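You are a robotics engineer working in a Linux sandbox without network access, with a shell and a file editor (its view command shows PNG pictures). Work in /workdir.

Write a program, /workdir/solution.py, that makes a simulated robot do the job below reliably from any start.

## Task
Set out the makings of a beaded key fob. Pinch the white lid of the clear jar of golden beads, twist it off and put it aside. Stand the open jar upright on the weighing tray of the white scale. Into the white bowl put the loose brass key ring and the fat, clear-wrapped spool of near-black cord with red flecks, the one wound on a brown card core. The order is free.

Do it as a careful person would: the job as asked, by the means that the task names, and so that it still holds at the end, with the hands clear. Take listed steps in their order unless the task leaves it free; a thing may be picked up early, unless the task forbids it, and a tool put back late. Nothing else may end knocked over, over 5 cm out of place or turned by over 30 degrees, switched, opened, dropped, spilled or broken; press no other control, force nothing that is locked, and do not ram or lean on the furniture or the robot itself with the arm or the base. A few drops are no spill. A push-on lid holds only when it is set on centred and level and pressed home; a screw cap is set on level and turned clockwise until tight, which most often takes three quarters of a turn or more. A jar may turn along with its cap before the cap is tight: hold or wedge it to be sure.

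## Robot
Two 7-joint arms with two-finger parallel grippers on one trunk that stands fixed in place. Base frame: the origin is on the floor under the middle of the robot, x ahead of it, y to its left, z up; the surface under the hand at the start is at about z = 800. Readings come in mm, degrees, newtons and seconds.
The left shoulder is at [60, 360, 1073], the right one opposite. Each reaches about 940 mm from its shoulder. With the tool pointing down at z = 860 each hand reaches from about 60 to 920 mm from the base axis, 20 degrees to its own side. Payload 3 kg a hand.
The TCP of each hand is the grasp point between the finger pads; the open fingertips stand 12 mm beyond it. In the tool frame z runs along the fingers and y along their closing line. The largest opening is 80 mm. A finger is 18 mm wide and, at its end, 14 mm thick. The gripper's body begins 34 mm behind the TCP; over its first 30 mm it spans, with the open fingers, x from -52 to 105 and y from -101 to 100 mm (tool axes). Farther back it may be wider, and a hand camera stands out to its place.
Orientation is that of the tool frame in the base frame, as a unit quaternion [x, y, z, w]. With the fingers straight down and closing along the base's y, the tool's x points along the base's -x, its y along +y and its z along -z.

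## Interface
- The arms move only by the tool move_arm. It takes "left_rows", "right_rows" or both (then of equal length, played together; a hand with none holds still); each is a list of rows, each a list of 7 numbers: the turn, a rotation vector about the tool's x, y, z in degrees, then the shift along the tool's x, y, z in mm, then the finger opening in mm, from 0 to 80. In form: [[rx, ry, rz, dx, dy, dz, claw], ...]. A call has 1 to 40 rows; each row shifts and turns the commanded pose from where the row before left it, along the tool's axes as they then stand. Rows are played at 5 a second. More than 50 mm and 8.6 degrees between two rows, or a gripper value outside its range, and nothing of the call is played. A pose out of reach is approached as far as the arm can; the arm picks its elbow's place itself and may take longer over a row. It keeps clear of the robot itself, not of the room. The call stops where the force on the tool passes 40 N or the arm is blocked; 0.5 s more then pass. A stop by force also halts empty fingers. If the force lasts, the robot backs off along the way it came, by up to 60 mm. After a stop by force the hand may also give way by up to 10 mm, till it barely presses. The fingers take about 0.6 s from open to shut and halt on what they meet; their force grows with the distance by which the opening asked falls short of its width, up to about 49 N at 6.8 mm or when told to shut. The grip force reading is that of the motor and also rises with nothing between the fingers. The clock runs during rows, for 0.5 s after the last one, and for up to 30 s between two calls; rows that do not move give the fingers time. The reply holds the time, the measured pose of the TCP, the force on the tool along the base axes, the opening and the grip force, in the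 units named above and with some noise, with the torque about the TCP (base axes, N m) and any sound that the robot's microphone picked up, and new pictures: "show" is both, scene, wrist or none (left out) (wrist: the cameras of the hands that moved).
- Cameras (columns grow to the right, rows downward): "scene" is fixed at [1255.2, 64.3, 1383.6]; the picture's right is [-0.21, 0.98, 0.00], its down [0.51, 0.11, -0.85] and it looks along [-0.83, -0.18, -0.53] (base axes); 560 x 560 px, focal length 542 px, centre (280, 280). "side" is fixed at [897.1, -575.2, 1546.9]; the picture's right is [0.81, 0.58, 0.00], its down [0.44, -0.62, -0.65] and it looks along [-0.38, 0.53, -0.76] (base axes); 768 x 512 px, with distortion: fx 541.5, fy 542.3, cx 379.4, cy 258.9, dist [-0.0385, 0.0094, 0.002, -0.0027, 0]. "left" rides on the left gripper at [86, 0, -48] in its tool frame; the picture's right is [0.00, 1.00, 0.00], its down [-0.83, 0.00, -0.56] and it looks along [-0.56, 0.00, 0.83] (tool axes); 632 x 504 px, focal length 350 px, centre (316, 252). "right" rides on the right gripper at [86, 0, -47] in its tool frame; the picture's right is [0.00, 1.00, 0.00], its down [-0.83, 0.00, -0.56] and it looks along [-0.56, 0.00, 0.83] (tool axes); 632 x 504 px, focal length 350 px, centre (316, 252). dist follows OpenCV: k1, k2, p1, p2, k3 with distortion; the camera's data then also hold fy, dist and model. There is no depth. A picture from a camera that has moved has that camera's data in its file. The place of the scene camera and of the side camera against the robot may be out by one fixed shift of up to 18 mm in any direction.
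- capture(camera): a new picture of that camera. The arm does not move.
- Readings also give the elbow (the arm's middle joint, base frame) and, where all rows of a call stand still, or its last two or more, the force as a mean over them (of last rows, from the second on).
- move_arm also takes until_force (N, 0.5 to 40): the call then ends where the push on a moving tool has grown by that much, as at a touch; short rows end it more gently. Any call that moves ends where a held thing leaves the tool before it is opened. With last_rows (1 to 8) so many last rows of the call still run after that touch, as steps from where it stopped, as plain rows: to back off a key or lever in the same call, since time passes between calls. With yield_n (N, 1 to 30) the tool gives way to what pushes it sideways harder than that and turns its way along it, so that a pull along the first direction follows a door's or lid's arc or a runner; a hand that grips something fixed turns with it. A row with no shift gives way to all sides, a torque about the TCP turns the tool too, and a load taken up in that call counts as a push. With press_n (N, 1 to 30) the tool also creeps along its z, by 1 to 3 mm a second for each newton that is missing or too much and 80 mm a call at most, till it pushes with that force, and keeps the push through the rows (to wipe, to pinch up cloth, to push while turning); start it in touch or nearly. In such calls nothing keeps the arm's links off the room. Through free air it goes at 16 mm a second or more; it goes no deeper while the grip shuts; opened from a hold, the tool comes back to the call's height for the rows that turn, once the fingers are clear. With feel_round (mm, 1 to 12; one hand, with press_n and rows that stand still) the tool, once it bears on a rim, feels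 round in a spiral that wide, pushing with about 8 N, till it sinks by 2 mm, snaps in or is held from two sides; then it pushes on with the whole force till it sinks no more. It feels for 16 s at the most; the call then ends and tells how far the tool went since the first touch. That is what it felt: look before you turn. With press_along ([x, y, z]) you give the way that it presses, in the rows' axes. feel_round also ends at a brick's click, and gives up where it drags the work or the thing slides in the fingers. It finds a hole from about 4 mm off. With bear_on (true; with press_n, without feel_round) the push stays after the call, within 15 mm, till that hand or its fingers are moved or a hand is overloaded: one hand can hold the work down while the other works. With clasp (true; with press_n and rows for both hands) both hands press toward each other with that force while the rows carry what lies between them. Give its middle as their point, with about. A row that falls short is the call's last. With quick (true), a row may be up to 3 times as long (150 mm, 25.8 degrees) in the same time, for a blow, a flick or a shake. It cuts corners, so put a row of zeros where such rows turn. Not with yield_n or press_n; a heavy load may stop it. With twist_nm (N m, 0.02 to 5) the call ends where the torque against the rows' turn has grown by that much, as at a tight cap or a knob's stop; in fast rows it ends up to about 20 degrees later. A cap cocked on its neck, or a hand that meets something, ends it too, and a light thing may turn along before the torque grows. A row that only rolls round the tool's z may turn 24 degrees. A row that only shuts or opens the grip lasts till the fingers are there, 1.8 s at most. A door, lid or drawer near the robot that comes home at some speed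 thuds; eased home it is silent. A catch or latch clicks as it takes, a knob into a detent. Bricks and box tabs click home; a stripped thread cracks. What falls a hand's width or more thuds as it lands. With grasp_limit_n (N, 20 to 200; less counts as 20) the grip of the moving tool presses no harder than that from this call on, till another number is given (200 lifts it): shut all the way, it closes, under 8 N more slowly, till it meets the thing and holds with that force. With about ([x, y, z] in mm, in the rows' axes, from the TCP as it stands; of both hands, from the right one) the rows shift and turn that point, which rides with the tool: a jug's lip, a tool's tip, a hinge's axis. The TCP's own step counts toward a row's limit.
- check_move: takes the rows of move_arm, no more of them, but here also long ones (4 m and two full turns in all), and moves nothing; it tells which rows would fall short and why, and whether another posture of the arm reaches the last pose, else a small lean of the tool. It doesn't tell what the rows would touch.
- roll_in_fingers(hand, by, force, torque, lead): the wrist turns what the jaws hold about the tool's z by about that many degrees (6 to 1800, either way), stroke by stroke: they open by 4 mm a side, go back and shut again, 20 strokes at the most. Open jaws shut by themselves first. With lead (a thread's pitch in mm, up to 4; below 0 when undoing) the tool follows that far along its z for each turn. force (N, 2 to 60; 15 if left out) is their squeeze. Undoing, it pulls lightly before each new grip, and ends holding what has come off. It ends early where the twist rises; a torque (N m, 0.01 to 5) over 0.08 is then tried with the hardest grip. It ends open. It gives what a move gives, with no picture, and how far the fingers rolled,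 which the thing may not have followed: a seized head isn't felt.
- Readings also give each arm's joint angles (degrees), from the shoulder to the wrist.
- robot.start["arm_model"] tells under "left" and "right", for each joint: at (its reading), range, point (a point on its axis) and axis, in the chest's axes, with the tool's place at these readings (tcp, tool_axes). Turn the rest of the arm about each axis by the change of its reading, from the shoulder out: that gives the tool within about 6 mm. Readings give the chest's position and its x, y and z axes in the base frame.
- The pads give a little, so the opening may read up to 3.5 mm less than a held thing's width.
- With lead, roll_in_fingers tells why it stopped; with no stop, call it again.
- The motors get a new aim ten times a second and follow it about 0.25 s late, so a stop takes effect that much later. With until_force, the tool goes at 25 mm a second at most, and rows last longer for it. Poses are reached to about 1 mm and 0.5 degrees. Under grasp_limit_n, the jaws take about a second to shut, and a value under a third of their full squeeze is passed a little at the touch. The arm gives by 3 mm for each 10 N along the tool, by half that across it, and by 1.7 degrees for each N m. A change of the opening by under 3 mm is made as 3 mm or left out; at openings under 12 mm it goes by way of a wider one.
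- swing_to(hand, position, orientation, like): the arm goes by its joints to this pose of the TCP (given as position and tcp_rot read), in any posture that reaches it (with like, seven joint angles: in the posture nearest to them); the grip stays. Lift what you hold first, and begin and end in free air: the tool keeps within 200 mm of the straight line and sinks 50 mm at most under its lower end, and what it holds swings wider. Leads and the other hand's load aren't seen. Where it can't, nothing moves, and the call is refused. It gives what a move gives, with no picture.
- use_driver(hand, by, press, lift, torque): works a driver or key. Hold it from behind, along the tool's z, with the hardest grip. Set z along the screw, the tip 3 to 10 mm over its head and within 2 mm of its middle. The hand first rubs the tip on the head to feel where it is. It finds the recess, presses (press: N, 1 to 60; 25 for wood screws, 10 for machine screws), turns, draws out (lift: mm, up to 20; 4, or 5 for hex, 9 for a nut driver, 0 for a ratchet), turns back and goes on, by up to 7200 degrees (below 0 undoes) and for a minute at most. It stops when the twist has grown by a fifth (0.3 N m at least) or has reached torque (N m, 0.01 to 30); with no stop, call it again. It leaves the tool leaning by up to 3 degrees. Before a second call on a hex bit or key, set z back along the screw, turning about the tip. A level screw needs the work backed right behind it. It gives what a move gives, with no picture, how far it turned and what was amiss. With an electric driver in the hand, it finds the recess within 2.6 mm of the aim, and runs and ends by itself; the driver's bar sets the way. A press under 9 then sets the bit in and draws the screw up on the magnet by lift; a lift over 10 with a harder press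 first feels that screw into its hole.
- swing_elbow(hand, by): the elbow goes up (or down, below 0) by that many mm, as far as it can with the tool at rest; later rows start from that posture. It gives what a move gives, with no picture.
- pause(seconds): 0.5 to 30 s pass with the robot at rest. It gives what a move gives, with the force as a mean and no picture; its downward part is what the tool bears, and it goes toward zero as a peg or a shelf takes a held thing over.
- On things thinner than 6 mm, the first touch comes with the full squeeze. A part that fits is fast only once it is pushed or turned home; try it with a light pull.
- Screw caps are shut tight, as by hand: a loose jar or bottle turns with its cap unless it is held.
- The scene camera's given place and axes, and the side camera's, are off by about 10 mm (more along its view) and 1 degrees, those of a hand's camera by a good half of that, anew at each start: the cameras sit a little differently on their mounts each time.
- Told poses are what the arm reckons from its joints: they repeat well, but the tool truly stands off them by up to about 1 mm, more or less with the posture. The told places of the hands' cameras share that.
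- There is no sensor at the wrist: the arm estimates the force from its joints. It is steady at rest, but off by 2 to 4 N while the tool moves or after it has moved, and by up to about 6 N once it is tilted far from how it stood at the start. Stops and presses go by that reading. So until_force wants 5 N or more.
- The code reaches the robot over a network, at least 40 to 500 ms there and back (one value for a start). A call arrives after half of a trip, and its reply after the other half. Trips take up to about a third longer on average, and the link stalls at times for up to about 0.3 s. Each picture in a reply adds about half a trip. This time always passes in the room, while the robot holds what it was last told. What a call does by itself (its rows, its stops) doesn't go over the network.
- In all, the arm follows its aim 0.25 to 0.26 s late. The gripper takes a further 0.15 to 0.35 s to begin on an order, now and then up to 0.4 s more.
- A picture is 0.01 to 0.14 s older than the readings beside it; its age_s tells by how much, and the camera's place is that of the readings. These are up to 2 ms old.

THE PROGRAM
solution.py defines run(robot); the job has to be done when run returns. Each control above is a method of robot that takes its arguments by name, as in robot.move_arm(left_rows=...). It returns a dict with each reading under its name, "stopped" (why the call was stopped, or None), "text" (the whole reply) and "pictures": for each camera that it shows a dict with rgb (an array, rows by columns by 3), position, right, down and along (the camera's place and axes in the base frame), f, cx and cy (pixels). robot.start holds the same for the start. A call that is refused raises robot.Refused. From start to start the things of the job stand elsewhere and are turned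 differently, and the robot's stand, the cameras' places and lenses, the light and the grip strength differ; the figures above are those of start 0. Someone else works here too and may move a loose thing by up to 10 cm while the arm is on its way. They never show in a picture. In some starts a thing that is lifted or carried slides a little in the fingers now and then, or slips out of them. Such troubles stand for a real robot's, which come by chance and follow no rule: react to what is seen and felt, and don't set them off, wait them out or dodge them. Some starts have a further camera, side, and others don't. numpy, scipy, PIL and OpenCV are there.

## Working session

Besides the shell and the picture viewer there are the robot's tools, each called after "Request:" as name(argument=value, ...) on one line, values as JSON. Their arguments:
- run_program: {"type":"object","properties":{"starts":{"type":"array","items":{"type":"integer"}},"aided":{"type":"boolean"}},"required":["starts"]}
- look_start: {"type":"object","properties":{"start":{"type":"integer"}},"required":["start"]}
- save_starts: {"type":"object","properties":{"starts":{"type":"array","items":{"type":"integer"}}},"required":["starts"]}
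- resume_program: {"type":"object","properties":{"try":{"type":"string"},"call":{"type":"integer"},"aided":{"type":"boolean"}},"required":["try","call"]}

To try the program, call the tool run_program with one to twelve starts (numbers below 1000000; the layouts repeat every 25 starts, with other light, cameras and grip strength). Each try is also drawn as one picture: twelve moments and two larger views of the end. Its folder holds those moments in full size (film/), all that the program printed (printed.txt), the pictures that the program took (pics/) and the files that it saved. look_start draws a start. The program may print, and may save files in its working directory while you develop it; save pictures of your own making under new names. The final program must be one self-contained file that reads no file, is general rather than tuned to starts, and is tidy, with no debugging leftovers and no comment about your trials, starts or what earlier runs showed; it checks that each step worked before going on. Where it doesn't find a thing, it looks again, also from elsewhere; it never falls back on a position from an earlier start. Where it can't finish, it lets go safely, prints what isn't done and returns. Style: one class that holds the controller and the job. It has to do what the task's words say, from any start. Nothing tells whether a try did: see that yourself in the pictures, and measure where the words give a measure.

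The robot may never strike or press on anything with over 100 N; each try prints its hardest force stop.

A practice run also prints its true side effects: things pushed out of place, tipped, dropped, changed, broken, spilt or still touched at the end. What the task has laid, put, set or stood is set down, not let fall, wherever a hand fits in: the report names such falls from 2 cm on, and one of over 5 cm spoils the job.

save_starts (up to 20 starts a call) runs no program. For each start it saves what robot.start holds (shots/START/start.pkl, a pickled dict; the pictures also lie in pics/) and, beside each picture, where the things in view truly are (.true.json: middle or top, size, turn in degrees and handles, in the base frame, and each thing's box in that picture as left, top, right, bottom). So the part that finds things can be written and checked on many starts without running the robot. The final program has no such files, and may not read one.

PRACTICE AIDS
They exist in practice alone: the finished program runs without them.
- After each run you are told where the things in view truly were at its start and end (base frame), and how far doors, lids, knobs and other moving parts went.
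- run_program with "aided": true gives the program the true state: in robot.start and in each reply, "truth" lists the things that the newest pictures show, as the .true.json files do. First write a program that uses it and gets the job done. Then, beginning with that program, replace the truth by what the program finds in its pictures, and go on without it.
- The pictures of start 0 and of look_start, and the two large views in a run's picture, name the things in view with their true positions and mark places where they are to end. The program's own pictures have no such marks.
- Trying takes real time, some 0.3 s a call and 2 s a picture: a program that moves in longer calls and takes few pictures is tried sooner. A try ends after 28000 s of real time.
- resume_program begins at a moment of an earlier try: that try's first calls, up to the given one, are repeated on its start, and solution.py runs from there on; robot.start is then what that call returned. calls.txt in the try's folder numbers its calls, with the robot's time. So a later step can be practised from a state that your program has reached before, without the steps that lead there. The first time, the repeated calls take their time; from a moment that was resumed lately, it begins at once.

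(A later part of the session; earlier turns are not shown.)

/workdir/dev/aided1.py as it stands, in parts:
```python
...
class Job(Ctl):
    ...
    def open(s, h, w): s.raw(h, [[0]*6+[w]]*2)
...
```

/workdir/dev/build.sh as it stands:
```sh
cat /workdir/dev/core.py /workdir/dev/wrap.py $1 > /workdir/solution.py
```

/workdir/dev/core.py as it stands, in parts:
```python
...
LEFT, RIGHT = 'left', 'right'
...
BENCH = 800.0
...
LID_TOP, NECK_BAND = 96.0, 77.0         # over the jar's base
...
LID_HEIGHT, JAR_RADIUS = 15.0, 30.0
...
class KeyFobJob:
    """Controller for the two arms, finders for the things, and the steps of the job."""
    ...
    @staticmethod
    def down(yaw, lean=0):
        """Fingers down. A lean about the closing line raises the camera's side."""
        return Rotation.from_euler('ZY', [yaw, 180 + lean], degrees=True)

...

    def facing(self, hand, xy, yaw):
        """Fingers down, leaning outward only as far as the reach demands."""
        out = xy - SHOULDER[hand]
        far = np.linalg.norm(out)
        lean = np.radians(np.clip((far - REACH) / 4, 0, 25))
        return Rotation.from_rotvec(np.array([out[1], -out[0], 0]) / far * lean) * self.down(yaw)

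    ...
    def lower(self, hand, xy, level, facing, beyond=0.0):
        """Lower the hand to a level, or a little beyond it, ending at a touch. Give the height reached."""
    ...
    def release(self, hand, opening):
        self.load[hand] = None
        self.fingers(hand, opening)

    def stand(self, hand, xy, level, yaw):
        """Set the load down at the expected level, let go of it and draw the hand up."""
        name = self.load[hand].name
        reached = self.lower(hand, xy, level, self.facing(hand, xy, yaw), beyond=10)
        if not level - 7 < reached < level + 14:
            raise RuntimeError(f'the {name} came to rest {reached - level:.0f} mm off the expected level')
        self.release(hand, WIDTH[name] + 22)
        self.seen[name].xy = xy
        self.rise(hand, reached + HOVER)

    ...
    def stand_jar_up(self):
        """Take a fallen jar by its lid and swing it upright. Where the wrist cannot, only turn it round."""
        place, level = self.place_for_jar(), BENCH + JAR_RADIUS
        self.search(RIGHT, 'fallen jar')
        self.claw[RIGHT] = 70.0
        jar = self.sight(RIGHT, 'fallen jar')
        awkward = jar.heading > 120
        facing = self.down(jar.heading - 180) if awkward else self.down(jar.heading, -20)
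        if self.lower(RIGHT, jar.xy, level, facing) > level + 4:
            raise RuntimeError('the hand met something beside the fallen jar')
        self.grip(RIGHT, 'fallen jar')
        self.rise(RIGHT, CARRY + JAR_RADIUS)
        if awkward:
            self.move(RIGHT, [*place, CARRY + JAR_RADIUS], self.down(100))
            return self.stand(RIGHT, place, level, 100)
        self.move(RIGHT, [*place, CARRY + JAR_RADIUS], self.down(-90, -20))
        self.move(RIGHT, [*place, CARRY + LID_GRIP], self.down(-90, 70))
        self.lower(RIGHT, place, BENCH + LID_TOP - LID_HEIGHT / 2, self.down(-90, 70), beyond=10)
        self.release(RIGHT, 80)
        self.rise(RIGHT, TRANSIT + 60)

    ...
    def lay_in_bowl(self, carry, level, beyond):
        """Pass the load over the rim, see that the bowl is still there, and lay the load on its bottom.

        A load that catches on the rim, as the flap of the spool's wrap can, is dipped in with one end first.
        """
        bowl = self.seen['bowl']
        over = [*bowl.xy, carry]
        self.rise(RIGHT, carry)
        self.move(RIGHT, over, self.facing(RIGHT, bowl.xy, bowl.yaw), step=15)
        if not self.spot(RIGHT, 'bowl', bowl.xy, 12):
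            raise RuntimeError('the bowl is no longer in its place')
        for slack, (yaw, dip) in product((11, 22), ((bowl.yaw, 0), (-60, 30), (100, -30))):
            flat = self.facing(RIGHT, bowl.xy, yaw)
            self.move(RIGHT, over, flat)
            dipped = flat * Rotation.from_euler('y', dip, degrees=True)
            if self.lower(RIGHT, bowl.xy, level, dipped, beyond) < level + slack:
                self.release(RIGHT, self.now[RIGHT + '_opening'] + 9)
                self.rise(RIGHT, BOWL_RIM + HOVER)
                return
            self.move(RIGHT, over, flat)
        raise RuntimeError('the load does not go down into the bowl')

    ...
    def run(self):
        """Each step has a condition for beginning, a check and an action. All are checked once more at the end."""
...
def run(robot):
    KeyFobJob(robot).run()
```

```bash
cd /workdir/dev; python3 - <<'E'
s=open('core.py').read()
def rep(a,b):
    global s
    assert s.count(a)==1,(s.count(a),a)
    s=s.replace(a,b)
rep('''    def down(yaw, lean=0):
        """Fingers down. A lean about the closing line raises the camera's side."""
        return Rotation.from_euler('ZY', [yaw, 180 + lean], degrees=True)''','''    def down(yaw, pitch=0):
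        """Fingers down. A pitch about the closing line raises the camera's side."""
        return Rotation.from_euler('ZY', [yaw, 180 + pitch], degrees=True)''')
rep("def facing(self, hand, xy, yaw):","def facing(self, hand, xy, yaw, pitch=0):")
rep("/ far * lean) * self.down(yaw)","/ far * lean) * self.down(yaw, pitch)")
rep("def stand(self, hand, xy, level, yaw):","def stand(self, hand, xy, level, yaw, pitch=0):")
rep("self.facing(hand, xy, yaw), beyond=10)\n        if not level","self.facing(hand, xy, yaw, pitch), beyond=10)\n        if not level")
rep('''        self.lower(RIGHT, place, BENCH + LID_TOP - LID_HEIGHT / 2, self.down(-90, 70), beyond=10)
        self.release(RIGHT, 80)
''','''        self.stand(RIGHT, place, BENCH + LID_TOP - LID_HEIGHT / 2, -90, 70)
''')
rep('''            dipped = flat * Rotation.from_euler('y', dip, degrees=True)
            if self.lower(RIGHT, bowl.xy, level, dipped, beyond) < level + slack:''','''            if self.lower(RIGHT, bowl.xy, level, self.facing(RIGHT, bowl.xy, yaw, dip), beyond) < level + slack:''')
open('core.py','w').write(s)
E
cat > extra.py <<'E'

def _main(J):
    J.offset['right'] = np.array([-6.2, -2.9])
    KeyFobJob.run(J)
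E
sh build.sh /workdir/dev/extra.py
```

```text
(no output)
```

Request:
resume_program(try="028_start102", call=19)

```text
start 102: the program ran to its end; ended at 380 s after 182 calls; force stops 0; side effects: none; picture: runs/035_start102/film.png
truly, at the start (base frame, mm): bead jar middle [636.0, -361.0, 846.0], turned 100.0 degrees; wrapped red and teal spool middle [761.0, -331.0, 818.0], turned -90.0 degrees; bead bowl top [655.0, 18.0, 807.0], turned 176.0 degrees; brass key ring middle [643.0, -92.0, 802.0], turned -29.0 degrees; bench scale pan top [728.0, 190.0, 818.0], turned -90.0 degrees; bead jar lid middle [636.0, -361.0, 889.0], turned 100.0 degrees; bench scale tare button middle [624.0, 135.0, 819.0], slid to -0.0 (shut 0.0, open 2.0); bench scale middle [710.0, 190.0, 809.0], turned -90.0 degrees; bead bowl middle [655.0, 18.0, 823.0], turned 176.0 degrees
truly, at the end (base frame, mm): bead jar middle [726.0, 188.0, 864.0], turned 76.0 degrees; wrapped red and teal spool middle [638.0, 32.0, 835.0], turned -88.0 degrees; bead bowl top [656.0, 19.0, 807.0], turned 175.0 degrees; brass key ring middle [655.0, 18.0, 809.0], turned -113.0 degrees; bench scale pan top [728.0, 190.0, 818.0], turned -90.0 degrees; bead jar lid middle [664.0, -402.0, 807.0], turned -78.0 degrees; order card middle [670.0, 620.0, 800.0], turned -94.0 degrees
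truly, parts that move: bench scale tare button slides from 0 (shut) to 2 (open) mm: -0 at the start, -0 to -0 on the way, -0 at the end; mailing box lid turns from 0 (shut) to 115 (open) degrees: -0 at the start, -0 to -0 on the way, -0 at the end
Trouble: the fallen jar slipped out of the fingers.
Done: the lid twisted off and put aside
Done: the open jar on the scale
Done: the key ring in the bowl
Done: the spool in the bowl
```

```bash
cd /workdir; cp dev/core.py solution.py; wc solution.py; cat solution.py
```

```text
  850  5241 45002 solution.py
"""Set out the makings of a beaded key fob, guided by the two hand cameras.

Lengths are in mm, angles in degrees, places in the robot's base frame.
"""
from functools import partial
from itertools import product
from types import SimpleNamespace

import cv2
import numpy as np
from scipy.spatial.transform import Rotation

LEFT, RIGHT = 'left', 'right'
SHOULDER = {LEFT: np.array([60.0, 360.0]), RIGHT: np.array([60.0, -360.0])}
REACH = 780.0                           # from the shoulder, with the fingers pointing down
YAW_RANGE = (-100.0, 135.0)             # of the right hand, with the fingers pointing down
FINGERTIP = 12.0                        # beyond the TCP
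HOVER = 60.0                            # of the TCP over what a close look measures

BENCH = 800.0
AREA = (420.0, 880.0, -620.0, 500.0)    # the bench within reach: x from, x to, y from, y to
PAN = BENCH + 18
BOWL_RIM, BOWL_FLOOR = BENCH + 46, BENCH + 7
LID_TOP, NECK_BAND = 96.0, 77.0         # over the jar's base
LID_GRIP, BODY_GRIP = 92.5, 66.0
LID_HEIGHT, JAR_RADIUS = 15.0, 30.0
SPOOL_RADIUS, SPOOL_LENGTH = 18.0, 68.0
SPOOL_AIM = 8.0                         # from the middle of a lying spool's slanted outline toward the camera
WIDTH = {'closed jar': 49.5, 'fallen jar': 49.5, 'lid': 49.5, 'open jar': 58.5, 'ring': 24.0, 'spool': 36.5}

CARRY = BOWL_RIM + 12                   # underside of a load on its way
TRANSIT = BENCH + 130                   # an empty hand passes over the jar
OVERVIEW = BENCH + 330
PARK = {LEFT: (440.0, 460.0), RIGHT: (440.0, -480.0)}
LOOKOUTS = {LEFT: ((520, 230), (520, 30), (520, -150), (650, 230), (520, 400)),
            RIGHT: ((520, -230), (520, -20), (520, -430), (650, -230), (650, -30), (430, -130))}
WIDE, CLOSE = 2.0, 1.0                  # grid steps of a look over the bench and of a look at one place
BURNT_OUT = np.log(245)                 # lightness at which a picture loses its colour
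ATTEMPTS = 8


class KeyFobJob:
    """Controller for the two arms, finders for the things, and the steps of the job."""

    def __init__(self, robot):
        self.robot = robot
        self.now = robot.start
        self.claw = {LEFT: 80.0, RIGHT: 80.0}
        self.load = {LEFT: None, RIGHT: None}
        self.offset = {}                # of each camera on its mount
        self.tint = {}                  # the bench's colour in each camera
        self.views = {}                 # pictures taken since the last move
        self.seen = {}                  # the latest sighting of each thing
        self.mistakes = []              # sightings that a close look did not bear out
        self.troubles = 0
        self.bench = None
        self.twists_left = 0            # before the lid is loosened anew
        self.lid_loosened = self.lid_laid = self.ring_laid = False

    # ------------------------------------------------------------------ arms

    def pose(self, hand):
        return np.array(self.now[hand + '_position'], float), Rotation.from_quat(self.now[hand + '_tcp_rot'])

    @staticmethod
    def down(yaw, pitch=0):
        """Fingers down. A pitch about the closing line raises the camera's side."""
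        return Rotation.from_euler('ZY', [yaw, 180 + pitch], degrees=True)

    @staticmethod
    def bearing(way):
        return np.degrees(np.arctan2(way[1], way[0]))

    def facing(self, hand, xy, yaw, pitch=0):
        """Fingers down, leaning outward only as far as the reach demands."""
        out = xy - SHOULDER[hand]
        far = np.linalg.norm(out)
        lean = np.radians(np.clip((far - REACH) / 4, 0, 25))
        return Rotation.from_rotvec(np.array([out[1], -out[0], 0]) / far * lean) * self.down(yaw, pitch)

    def play(self, hand, rows, **options):
        """Play rows and tell whether they were cut short. Losing a load is an error."""
        for first in range(0, len(rows), 40):
            part = [[*map(float, row), self.claw[hand]] for row in rows[first:first + 40]]
            self.now = self.robot.move_arm(**{hand + '_rows': part}, **options)
            self.views.clear()
            load = self.load[hand]
            if load and self.now[hand + '_opening'] < WIDTH[load.name] - 8:
                self.load[hand] = None
                self.seen[load.name].xy = self.pose(hand)[0][:2]
                raise RuntimeError(f'the {load.name} slipped out of the fingers')
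            if self.now['stopped']:
                return True
        return False

    def rows_through(self, hand, stops):
        """Rows along straight lines through stops of (position, orientation, mm per row)."""
        position, facing = self.pose(hand)
        rows = []
        for goal, turned, step in stops:
            shift, spin = np.subtract(goal, position), (facing.inv() * turned).as_rotvec()
            swing = 6 if self.load[hand] else 8
            count = int(max(np.linalg.norm(shift) / step, np.degrees(np.linalg.norm(spin)) / swing)) + 1
            for i in range(count):
                axes = facing * Rotation.from_rotvec(spin * i / count)
                rows.append([*np.degrees(spin / count), *axes.inv().apply(shift / count)])
            position, facing = goal, turned
        return rows

    def move(self, hand, goal, facing, via=(), step=45):
        """Go to a pose, by way of other poses if given, and make sure of having arrived."""
        step = min(step, 25) if self.load[hand] else step
        for _ in range(3):
            position, turned = self.pose(hand)
            if np.linalg.norm(position - goal) < 3 and (turned.inv() * facing).magnitude() < 0.03:
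                return
            if self.play(hand, self.rows_through(hand, [(*stop, step) for stop in (*via, (goal, facing))])):
                raise RuntimeError(f'the {hand} hand was stopped on its way')
            via = ()
        if np.linalg.norm(self.pose(hand)[0] - goal) > 6:
            raise RuntimeError(f'the {hand} hand does not reach {np.round(goal)}')

    def rise(self, hand, z):
        position, facing = self.pose(hand)
        self.move(hand, [*position[:2], max(z, position[2])], facing)

    def travel(self, hand, xy, z, yaw):
        """Go to a place over the bench: up, across and down. A load stays as low as it can."""
        position, turned = self.pose(hand)
        facing = self.facing(hand, xy, yaw)
        via = []
        if np.linalg.norm(position[:2] - xy) > 25:
            level = min(z, position[2]) if self.load[hand] else TRANSIT
            if position[2] < level - 3:
                via.append(([*position[:2], level], turned))
            if z < level - 3:
                via.append(([*xy, level], facing))
        self.move(hand, [*xy, z], facing, via)

    def park(self, hand):
        self.claw[hand] = 80.0
        self.travel(hand, np.array(PARK[hand]), OVERVIEW, 0)

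    def lower(self, hand, xy, level, facing, beyond=0.0):
        """Lower the hand to a level, or a little beyond it, ending at a touch. Give the height reached."""
        self.move(hand, [*xy, self.pose(hand)[0][2]], facing)
        for _ in range(2):
            slow_from = min(self.pose(hand)[0][2], level + 8)
            stops = [([*xy, slow_from], facing, 5), ([*xy, level - beyond], facing, 1.2 if beyond else 4)]
            touched = self.play(hand, self.rows_through(hand, stops), until_force=6)
            if not touched or self.pose(hand)[0][2] < level + 4:
                break
        return self.pose(hand)[0][2]

    def fingers(self, hand, opening):
        self.claw[hand] = float(np.clip(opening, 0, 80))
        self.play(hand, [[0] * 6] * 2)

    def grip(self, hand, name):
        """Shut the fingers and check by the width that they hold the thing."""
        self.fingers(hand, 0)
        width = self.now[hand + '_opening']
        if abs(width - WIDTH[name]) > 4:
            raise RuntimeError(f'the fingers closed to {width:.0f} mm, which is not the {name}')
        position, facing = self.pose(hand)
        self.load[hand] = SimpleNamespace(name=name, origin=position, facing=facing)

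    def release(self, hand, opening):
        self.load[hand] = None
        self.fingers(hand, opening)

    def stand(self, hand, xy, level, yaw, pitch=0):
        """Set the load down at the expected level, let go of it and draw the hand up."""
        name = self.load[hand].name
        reached = self.lower(hand, xy, level, self.facing(hand, xy, yaw, pitch), beyond=10)
        if not level - 7 < reached < level + 14:
            raise RuntimeError(f'the {name} came to rest {reached - level:.0f} mm off the expected level')
        self.release(hand, WIDTH[name] + 22)
        self.seen[name].xy = xy
        self.rise(hand, reached + HOVER)

    def clear_hands(self):
        """Put whatever is held back where it came from, then clear the hands."""
        for hand in (LEFT, RIGHT):
            for _ in range(2):
                try:
                    load = self.load[hand]
                    if load:
                        over = max(self.pose(hand)[0][2], load.origin[2] + HOVER)
                        self.rise(hand, over)
                        self.move(hand, [*load.origin[:2], over], load.facing)
                        self.lower(hand, load.origin[:2], load.origin[2], load.facing, beyond=10)
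                        self.seen[load.name].xy = load.origin[:2]
                    self.release(hand, self.now[hand + '_opening'] + 20)
                    self.rise(hand, TRANSIT + 30)
                    self.park(hand)
                    break
                except (RuntimeError, self.robot.Refused) as trouble:
                    print(f'While clearing the {hand} hand: {trouble}.')

    # -------------------------------------------------------------- pictures

    def look(self, hand):
        """A picture from the hand's camera; a new one if anything has moved since the last."""
        if hand not in self.views:
            picture = self.robot.capture(camera=hand)['pictures'][hand]
            self.views[hand] = self.study(hand, picture, self.pose(hand)[1])
        return self.views[hand]

    def study(self, hand, picture, facing):
        """Turn a picture into maps of blueness and redness against the bench, and of lightness."""
        log = np.log(cv2.GaussianBlur(picture['rgb'].astype(np.float32), (0, 0), 0.7) + 4)
        maps = np.dstack([log[..., 2] - log[..., :2].mean(2), log[..., 0] - log[..., 1], log.mean(2)])
        eye = np.asarray(picture['position'], float) + facing.apply([*self.offset.get(hand, (0, 0)), 0])
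        view = SimpleNamespace(picture=picture, maps=maps, eye=eye, last_row=int(picture['cy'] + 0.286 * picture['f']))
        plan = self.plan(view, BENCH, AREA, 4.0)
        colours = np.stack([plan.blue[plan.seen], plan.red[plan.seen]], 1)
        tint = self.tint.get(hand)
        if tint is None:
            middle = plan.seen & (np.abs(plan.xy[..., 0] - 665) < 95)
            tint = np.array([np.percentile(plan.blue[middle], 35), np.median(plan.red[middle])])
        for _ in range(4):
            near = np.abs(colours - tint).max(1) < 0.07
            if near.sum() > 300:
                tint = np.median(colours[near], 0)
        self.tint.setdefault(hand, tint)
        maps[..., :2] -= tint
        return view

    @staticmethod
    def project(view, points):
        picture, ray = view.picture, np.asarray(points, float) - view.eye
        depth = np.maximum(ray @ picture['along'], 1e-3)
        pixels = [picture['cx'] + picture['f'] * (ray @ picture['right']) / depth,
                  picture['cy'] + picture['f'] * (ray @ picture['down']) / depth]
        return np.clip(np.stack(pixels, -1), -2000, 2000).astype(np.float32)

    def sample(self, view, points):
        """The maps' values at a grid of points. The rows that show the fingers count as unseen."""
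        u, v = np.moveaxis(self.project(view, points), -1, 0).copy()
        blue, red, light = np.moveaxis(cv2.remap(view.maps, u, v, cv2.INTER_LINEAR, None, cv2.BORDER_REPLICATE), -1, 0)
        seen = (u >= 0) & (u <= view.maps.shape[1] - 1) & (v >= 0) & (v <= view.last_row)
        return SimpleNamespace(blue=blue, red=red, light=light, seen=seen, xy=points[..., :2])

    def plan(self, view, z, box, step, pad=0):
        """The picture as it falls on a level plane."""
        x, y = np.mgrid[box[0] - pad:box[1] + pad:step, box[2] - pad:box[3] + pad:step]
        return self.sample(view, np.dstack([x, y, np.full(x.shape, float(z))]))

    def rings(self, view, xy, z, radii):
        """The picture as it falls on level circles round a point."""
        spokes = np.outer(radii, np.exp(2j * np.pi * np.arange(48) / 48))
        return self.sample(view, np.dstack([xy[0] + spokes.real, xy[1] + spokes.imag, np.full(spokes.shape, float(z))]))

    def column(self, view, xy, low, high, radius):
        """The pixels that an upright cylinder covers."""
        rim = radius * np.exp(2j * np.pi * np.arange(24) / 24)
        points = [(xy[0] + p.real, xy[1] + p.imag, z) for p in rim for z in (low, high)]
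        mask = np.zeros(view.maps.shape[:2], np.uint8)
        cv2.fillConvexPoly(mask, cv2.convexHull(np.round(self.project(view, points)).astype(np.int32)), 1)
        mask[view.last_row:] = 0
        return mask > 0

    @staticmethod
    def around(xy, half):
        return xy[0] - half, xy[0] + half, xy[1] - half, xy[1] + half

    @staticmethod
    def share(flags, where):
        return float(flags[where].mean()) if where.any() else 0.0

    @staticmethod
    def contrast(layer):
        return cv2.morphologyEx(layer.copy(), cv2.MORPH_GRADIENT, np.ones((3, 3)))

    @staticmethod
    def foreign(plan):
        """How far the colour is from the bench's; over 1 is something else."""
        return np.hypot(plan.blue / 0.10, plan.red / 0.06)

    @staticmethod
    def white(plan):
        return (plan.blue > 0.03) & (np.abs(plan.red + 0.04) < 0.1) | (plan.light > BURNT_OUT)

    @staticmethod
    def bar(margin, step, yaw, length, width, shift=0):
        """The cells of a square window that a turned bar covers."""
        x, y = np.mgrid[-margin:margin + 1, -margin:margin + 1] * step
        turned = (x + 1j * y) * np.exp(-1j * np.radians(yaw)) - shift
        return (np.abs(turned.real) <= length / 2) & (np.abs(turned.imag) <= width / 2)

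    @staticmethod
    def peaks(score, margin, spacing, least):
        """The highest local maxima of a score map, away from its margin."""
        top = (score >= cv2.dilate(score, np.ones((spacing | 1, spacing | 1)))) & (score > least)
        cells = np.argwhere(top[margin:-margin, margin:-margin]) + margin
        return sorted(map(tuple, cells), key=lambda cell: -score[cell])[:40]

    def circles(self, view, z, smallest, largest, box, step, least):
        """Centres of level circles at height z, clearest first, found by edges that face one point."""
        if step == CLOSE:               # from near by, the camera's uncertain height makes sizes less sure
            smallest, largest = round(0.92 * smallest), round(1.1 * largest)
< truncated lines 305-550 >
... jar') if self.lid_loosened else ('closed jar',)
        try:
            jar = self.search(RIGHT, *jars)
        except RuntimeError:
            return self.stand_jar_up()
        for name in ('spool', 'bowl'):
            self.spot(RIGHT, name)
        if jar == 'open jar':
            lid = self.sight(RIGHT, 'lid')
            self.lower(RIGHT, lid.xy, BENCH + FINGERTIP + 1.5, self.facing(RIGHT, lid.xy, lid.yaw))
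            self.grip(RIGHT, 'lid')
            self.rise(RIGHT, CARRY + FINGERTIP)
        else:
            self.calibrate(RIGHT, 'closed jar')
            if not self.twists_left:
                self.loosen_lid()
            self.unscrew_lid()
        self.carry_lid(self.place_for_lid())
        self.lid_laid = True

    def carry_lid(self, place):
        """Over the jar where the way leads by it, and low elsewhere."""
        position, facing = self.pose(RIGHT)
        low, high = CARRY + FINGERTIP, BENCH + LID_TOP + 22
        way = np.linspace(position[:2], place, 40)
        by_jar = [xy for xy in way if np.linalg.norm(xy - self.seen['open jar'].xy) < 95]
        via = [([*by_jar[i], z], facing) for i, z in ((0, high), (-1, high), (-1, low)) if by_jar]
        self.move(RIGHT, [*place, low], self.down(0), via)
        self.stand(RIGHT, place, BENCH + FINGERTIP + 0.5, 0)

    def place_for_jar(self):
        """Where both hands reach it."""
        from_left = self.distance_from(SHOULDER[LEFT])
        return self.free_place(0.05 * from_left + np.maximum(from_left - REACH + 40, 0)
                               + np.maximum(self.bench.xy[..., 1] + 60, 0))

    def place_for_lid(self):
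        """Near the jar, but out of the way of the hands and of what they will carry."""
        jar = self.distance_from(self.seen['open jar'].xy)
        cost = 0.1 * jar + 2 * np.maximum(150 - jar, 0)
        for name, gap in (('bowl', 165), ('spool', 120)):
            if name in self.seen:
                cost += 2 * np.maximum(gap - self.distance_from(self.seen[name].xy), 0)
        if 'bowl' in self.seen and 'spool' in self.seen:
            way = np.linspace(self.seen['spool'].xy, self.seen['bowl'].xy, 12)
            cost += 0.5 * np.maximum(100 - np.min([self.distance_from(xy) for xy in way], 0), 0)
        return self.free_place(cost)

    def stand_jar_up(self):
        """Take a fallen jar by its lid and swing it upright. Where the wrist cannot, only turn it round."""
        place, level = self.place_for_jar(), BENCH + JAR_RADIUS
        self.search(RIGHT, 'fallen jar')
        self.claw[RIGHT] = 70.0
        jar = self.sight(RIGHT, 'fallen jar')
        awkward = jar.heading > 120
        facing = self.down(jar.heading - 180) if awkward else self.down(jar.heading, -20)
        if self.lower(RIGHT, jar.xy, level, facing) > level + 4:
            raise RuntimeError('the hand met something beside the fallen jar')
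        self.grip(RIGHT, 'fallen jar')
        self.rise(RIGHT, CARRY + JAR_RADIUS)
        if awkward:
            self.move(RIGHT, [*place, CARRY + JAR_RADIUS], self.down(100))
            return self.stand(RIGHT, place, level, 100)
        self.move(RIGHT, [*place, CARRY + JAR_RADIUS], self.down(-90, -20))
        self.move(RIGHT, [*place, CARRY + LID_GRIP], self.down(-90, 70))
        self.stand(RIGHT, place, BENCH + LID_TOP - LID_HEIGHT / 2, -90, 70)
        self.rise(RIGHT, TRANSIT + 60)

    def pinch_lid(self, yaw):
        self.claw[RIGHT] = 80.0
        xy = self.sight(RIGHT, 'closed jar').xy
        if self.lower(RIGHT, xy, BENCH + LID_GRIP, self.down(yaw)) > BENCH + LID_GRIP + 4:
            raise RuntimeError('a finger came down on the lid')
        self.grip(RIGHT, 'closed jar')
        return xy

    def loosen_lid(self):
        """Offer the jar to the left hand, break the lid loose, and stand the jar where both hands reach."""
        place = self.place_for_jar()
        self.pinch_lid(0)
        self.rise(RIGHT, CARRY + LID_GRIP)
        self.move(RIGHT, [*place, CARRY + LID_GRIP], self.down(0))
        tilt = Rotation.from_euler('x', 40, degrees=True)
        side = tilt * Rotation.from_matrix([[0, 1, 0], [0, 0, -1], [-1, 0, 0]])
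        body, way = np.array([*place, BENCH + 120]), side.apply([0, 0, 1])
        self.move(RIGHT, body + tilt.apply([0, 0, 67]), tilt * self.down(30))
        self.move(LEFT, body - 70 * way, side, [(body - 110 * way + [0, 0, 30], side)])
        try:
            self.move(LEFT, body - way, side, step=10)
            self.grip(LEFT, 'open jar')
            if self.play(RIGHT, [[0, 0, -6, 0, 0, -0.06]] * 20):
                raise RuntimeError('the lid did not turn')
            self.lid_loosened, self.twists_left = True, 2
        finally:
            self.release(LEFT, 80)
            self.move(LEFT, body - 110 * way, side)
            self.park(LEFT)
        self.move(RIGHT, [*place, BENCH + LID_GRIP + 30], self.down(0), [([*place, CARRY + LID_GRIP], self.down(40))])
        self.stand(RIGHT, place, BENCH + LID_GRIP + 1, 0)

    def unscrew_lid(self):
        """Turn the loosened lid off while pressing, so that the bench holds the jar still."""
        xy = self.pinch_lid(-110)
        self.twists_left -= 1
        self.play(RIGHT, [[0] * 6] * 8 + [[0, 0, -8.4, 0, 0, 0]] * 30, press_n=25)
        facing = self.load[RIGHT].facing = self.pose(RIGHT)[1]
        self.move(RIGHT, [*xy, BENCH + LID_GRIP + 45], facing)
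        if not self.spot(RIGHT, 'open jar', xy, 8):
            if self.lower(RIGHT, xy + [6, 0], BENCH + LID_GRIP + 4, facing) < BENCH + LID_GRIP + 6:
                raise RuntimeError('the lid has not come off')
            self.rise(RIGHT, BENCH + LID_GRIP + 45)
            self.seen['open jar'] = SimpleNamespace(xy=xy, z=BENCH + NECK_BAND, yaw=-20.0)
        self.load[RIGHT].name = 'lid'
        self.seen['lid'] = SimpleNamespace(xy=xy, z=BENCH + LID_HEIGHT, yaw=0.0)

    # --------------------------------------------------------------- the jar

    def jar_is_on_scale(self):
        self.park(RIGHT)
        self.search(LEFT, 'scale')
        jar = self.spot(LEFT, 'open jar', self.seen['scale'].xy, 50)
        return bool(jar) and np.linalg.norm(jar.xy - self.seen['scale'].xy) < 35

    def stand_jar_on_scale(self):
        self.spot(LEFT, 'bowl')
        if 'open jar' in self.seen and np.linalg.norm(self.seen['open jar'].xy - SHOULDER[LEFT]) > REACH:
            self.park(LEFT)
            self.map_bench()
            self.carry_jar(RIGHT, self.place_for_jar(), BENCH)
            self.park(RIGHT)
        self.carry_jar(LEFT, self.seen['scale'].xy, PAN)

    def carry_jar(self, hand, place, surface):
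        self.claw[hand] = 80.0
        self.calibrate(hand, 'open jar')
        jar = self.sight(hand, 'open jar')
        level = jar.z - NECK_BAND + BODY_GRIP
        if self.lower(hand, jar.xy, level, self.down(jar.yaw)) > level + 4:
            raise RuntimeError('a finger came down on the jar')
        self.grip(hand, 'open jar')
        self.rise(hand, CARRY + BODY_GRIP)
        *via, goal = [([*xy, CARRY + BODY_GRIP], self.facing(hand, xy, 0)) for xy in self.way_past_bowl(jar.xy, place)]
        self.move(hand, *goal, via)
        self.stand(hand, place, surface + BODY_GRIP, 0)

    def way_past_bowl(self, start, goal):
        """Points up to the goal that do not lead over the bowl. They pass it on the side of the bench's middle."""
        bowl = self.seen['bowl'].xy if 'bowl' in self.seen else np.full(2, np.inf)
        if np.linalg.norm(np.linspace(start, goal, 40) - bowl, axis=1).min() > 90:
            return [goal]
        aside, onward = 95 * np.sign(goal[0] - 28 - bowl[0]), 50 * np.sign(goal[1] - start[1])
        return [bowl + [aside, -onward], bowl + [aside, onward], goal]

    # ---------------------------------------------------- the ring and spool

    def bowl_contents(self):
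        """Whether the bowl shows the gold of the ring, and whether it is full of the spool's edges."""
        self.park(LEFT)
        self.claw[RIGHT] = 80.0
        xy = self.sight(RIGHT, 'bowl', 0).xy
        view = self.look(RIGHT)
        floor = self.rings(view, xy, BOWL_FLOOR + 3, np.arange(2, 30, 1.5))
        inside = self.plan(view, BOWL_RIM - 16, self.around(xy, 44), 1.0)
        edges = self.contrast(inside.light) > 0.15
        return (self.share(floor.blue < -0.1, floor.seen) > 0.015,
                self.share(edges, inside.seen & (np.linalg.norm(inside.xy - xy, axis=-1) < 44)) > 0.3)

    def ring_is_in_bowl(self):
        ring, spool = self.bowl_contents()
        self.ring_laid = self.ring_laid if spool else ring
        return self.ring_laid

    def put_ring_in_bowl(self):
        """Both fingertips have to reach the bench, so a hand that must lean does so about its closing line.

        A ring under the bowl's flared rim is reached from the side, which nudges the bowl along.
        """
        self.search(RIGHT, 'ring')
        self.claw[RIGHT] = 48.0
        ring = self.sight(RIGHT, 'ring')
        xy, yaw, out = ring.xy, ring.yaw, ring.xy - SHOULDER[RIGHT]
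        if np.linalg.norm(out) > REACH + 6:
            yaw = self.bearing(out)
            xy = self.sight(RIGHT, 'ring', yaw).xy + 4 * out / np.linalg.norm(out)
        bowl, facing = self.seen['bowl'], self.facing(RIGHT, xy, yaw)
        nudge = (bowl.xy - xy) * max(64 / np.linalg.norm(bowl.xy - xy) - 1, 0)
        if self.lower(RIGHT, xy - nudge, BENCH + FINGERTIP, facing, beyond=7) > BENCH + FINGERTIP + 4:
            raise RuntimeError('the hand met something beside the ring')
        self.play(RIGHT, [[0, 0, 0, 0, 0, -0.8]])
        self.move(RIGHT, [*xy, self.pose(RIGHT)[0][2]], facing, step=4)
        bowl.xy = bowl.xy + nudge
        self.grip(RIGHT, 'ring')
        carry = BOWL_RIM + FINGERTIP + 6
        self.bring_to_bowl(carry)
        self.lay_in_bowl(carry, BOWL_FLOOR + FINGERTIP + 8, 0)
        self.ring_laid = True

    def spool_is_in_bowl(self):
        return self.bowl_contents()[1]

    def put_spool_in_bowl(self):
        self.search(RIGHT, 'spool')
        self.claw[RIGHT] = 80.0
        spool = self.sight(RIGHT, 'spool')
        if spool.upright:
            return self.tip_spool(spool.xy)
        level = BENCH + SPOOL_RADIUS + 2
        reached = self.lower(RIGHT, spool.xy, level, self.facing(RIGHT, spool.xy, spool.yaw))
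        if reached > level + 9:
            raise RuntimeError('the hand met something beside the spool')
        self.grip(RIGHT, 'spool')
        carry = CARRY + reached - BENCH
        self.bring_to_bowl(carry)
        position, facing = self.pose(RIGHT)
        if self.lower(RIGHT, position[:2], reached + 14, facing) > reached + 18:
            self.load[RIGHT].origin, self.load[RIGHT].facing = self.pose(RIGHT)
            raise RuntimeError('the spool has slid and hangs from the fingers')
        self.lay_in_bowl(carry, BOWL_RIM - 9 + reached - level, 12)

    def tip_spool(self, xy):
        """Lay a standing spool down toward free bench: take it with the hand leaning one way, and lean the other."""
        self.map_bench()
        ways = {yaw: self.down(yaw).apply([1, 0, 0])[:2] for yaw in range(-90, 121, 30)}
        yaw = max(ways, key=lambda yaw: min(self.room_at(xy + far * ways[yaw]) for far in (60, 110, 160)))
        spool, level = self.sight(RIGHT, 'spool', yaw), BENCH + SPOOL_LENGTH - 6
        self.lower(RIGHT, spool.xy, level, self.down(yaw, 35))
        self.grip(RIGHT, 'spool')
        self.rise(RIGHT, level + 8)
        spool.xy = spool.xy + 50 * ways[yaw]
        self.lower(RIGHT, spool.xy, level - 20, self.down(yaw, -30), beyond=10)
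        self.release(RIGHT, 80)
        self.rise(RIGHT, level + HOVER)

    def bring_to_bowl(self, carry):
        """Carry the load to just short of the bowl."""
        self.rise(RIGHT, carry)
        bowl = self.seen['bowl']
        way = self.pose(RIGHT)[0][:2] - bowl.xy
        if np.linalg.norm(way) > 120:
            self.travel(RIGHT, bowl.xy + 120 * way / np.linalg.norm(way), carry, bowl.yaw)

    def lay_in_bowl(self, carry, level, beyond):
        """Pass the load over the rim, see that the bowl is still there, and lay the load on its bottom.

        A load that catches on the rim, as the flap of the spool's wrap can, is dipped in with one end first.
        """
        bowl = self.seen['bowl']
        over = [*bowl.xy, carry]
        self.rise(RIGHT, carry)
        self.move(RIGHT, over, self.facing(RIGHT, bowl.xy, bowl.yaw), step=15)
        if not self.spot(RIGHT, 'bowl', bowl.xy, 12):
            raise RuntimeError('the bowl is no longer in its place')
        for slack, (yaw, dip) in product((11, 22), ((bowl.yaw, 0), (-60, 30), (100, -30))):
            flat = self.facing(RIGHT, bowl.xy, yaw)
            self.move(RIGHT, over, flat)
            if self.lower(RIGHT, bowl.xy, level, self.facing(RIGHT, bowl.xy, yaw, dip), beyond) < level + slack:
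                self.release(RIGHT, self.now[RIGHT + '_opening'] + 9)
                self.rise(RIGHT, BOWL_RIM + HOVER)
                return
            self.move(RIGHT, over, flat)
        raise RuntimeError('the load does not go down into the bowl')

    # --------------------------------------------------------------- the job

    def achieve(self, is_done, action):
        """Check, act and check again, clearing the hands after any trouble."""
        self.troubles = 0
        for attempt in range(ATTEMPTS + 1):
            self.mistakes.clear()
            try:
                if is_done():
                    return True
                if attempt < ATTEMPTS:
                    action()
            except (RuntimeError, self.robot.Refused) as trouble:
                print(f'Trouble: {trouble}.')
                self.troubles += 1
                self.clear_hands()
        return False

    def jar_was_opened(self):
        return 'open jar' in self.seen

    def jar_is_out_of_the_way(self):
        return self.jar_was_opened() and self.on_scale(self.seen['open jar'].xy)

    def run(self):
        """Each step has a condition for beginning, a check and an action. All are checked once more at the end."""
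        steps = {
            'the lid twisted off and put aside': (lambda: True, self.lid_is_aside, self.put_lid_aside),
            'the open jar on the scale': (self.jar_was_opened, self.jar_is_on_scale, self.stand_jar_on_scale),
            'the key ring in the bowl': (self.jar_is_out_of_the_way, self.ring_is_in_bowl, self.put_ring_in_bowl),
            'the spool in the bowl': (self.jar_is_out_of_the_way, self.spool_is_in_bowl, self.put_spool_in_bowl)}
        self.clear_hands()
        done = [goal for goal, (can_begin, *step) in steps.items() if can_begin() and self.achieve(*step)]
        still_done = [goal for goal in done if self.achieve(*steps[goal][1:])]
        self.clear_hands()
        for goal in steps:
            print('Done:' if goal in still_done else 'Not done:', goal)


def run(robot):
    KeyFobJob(robot).run()
```

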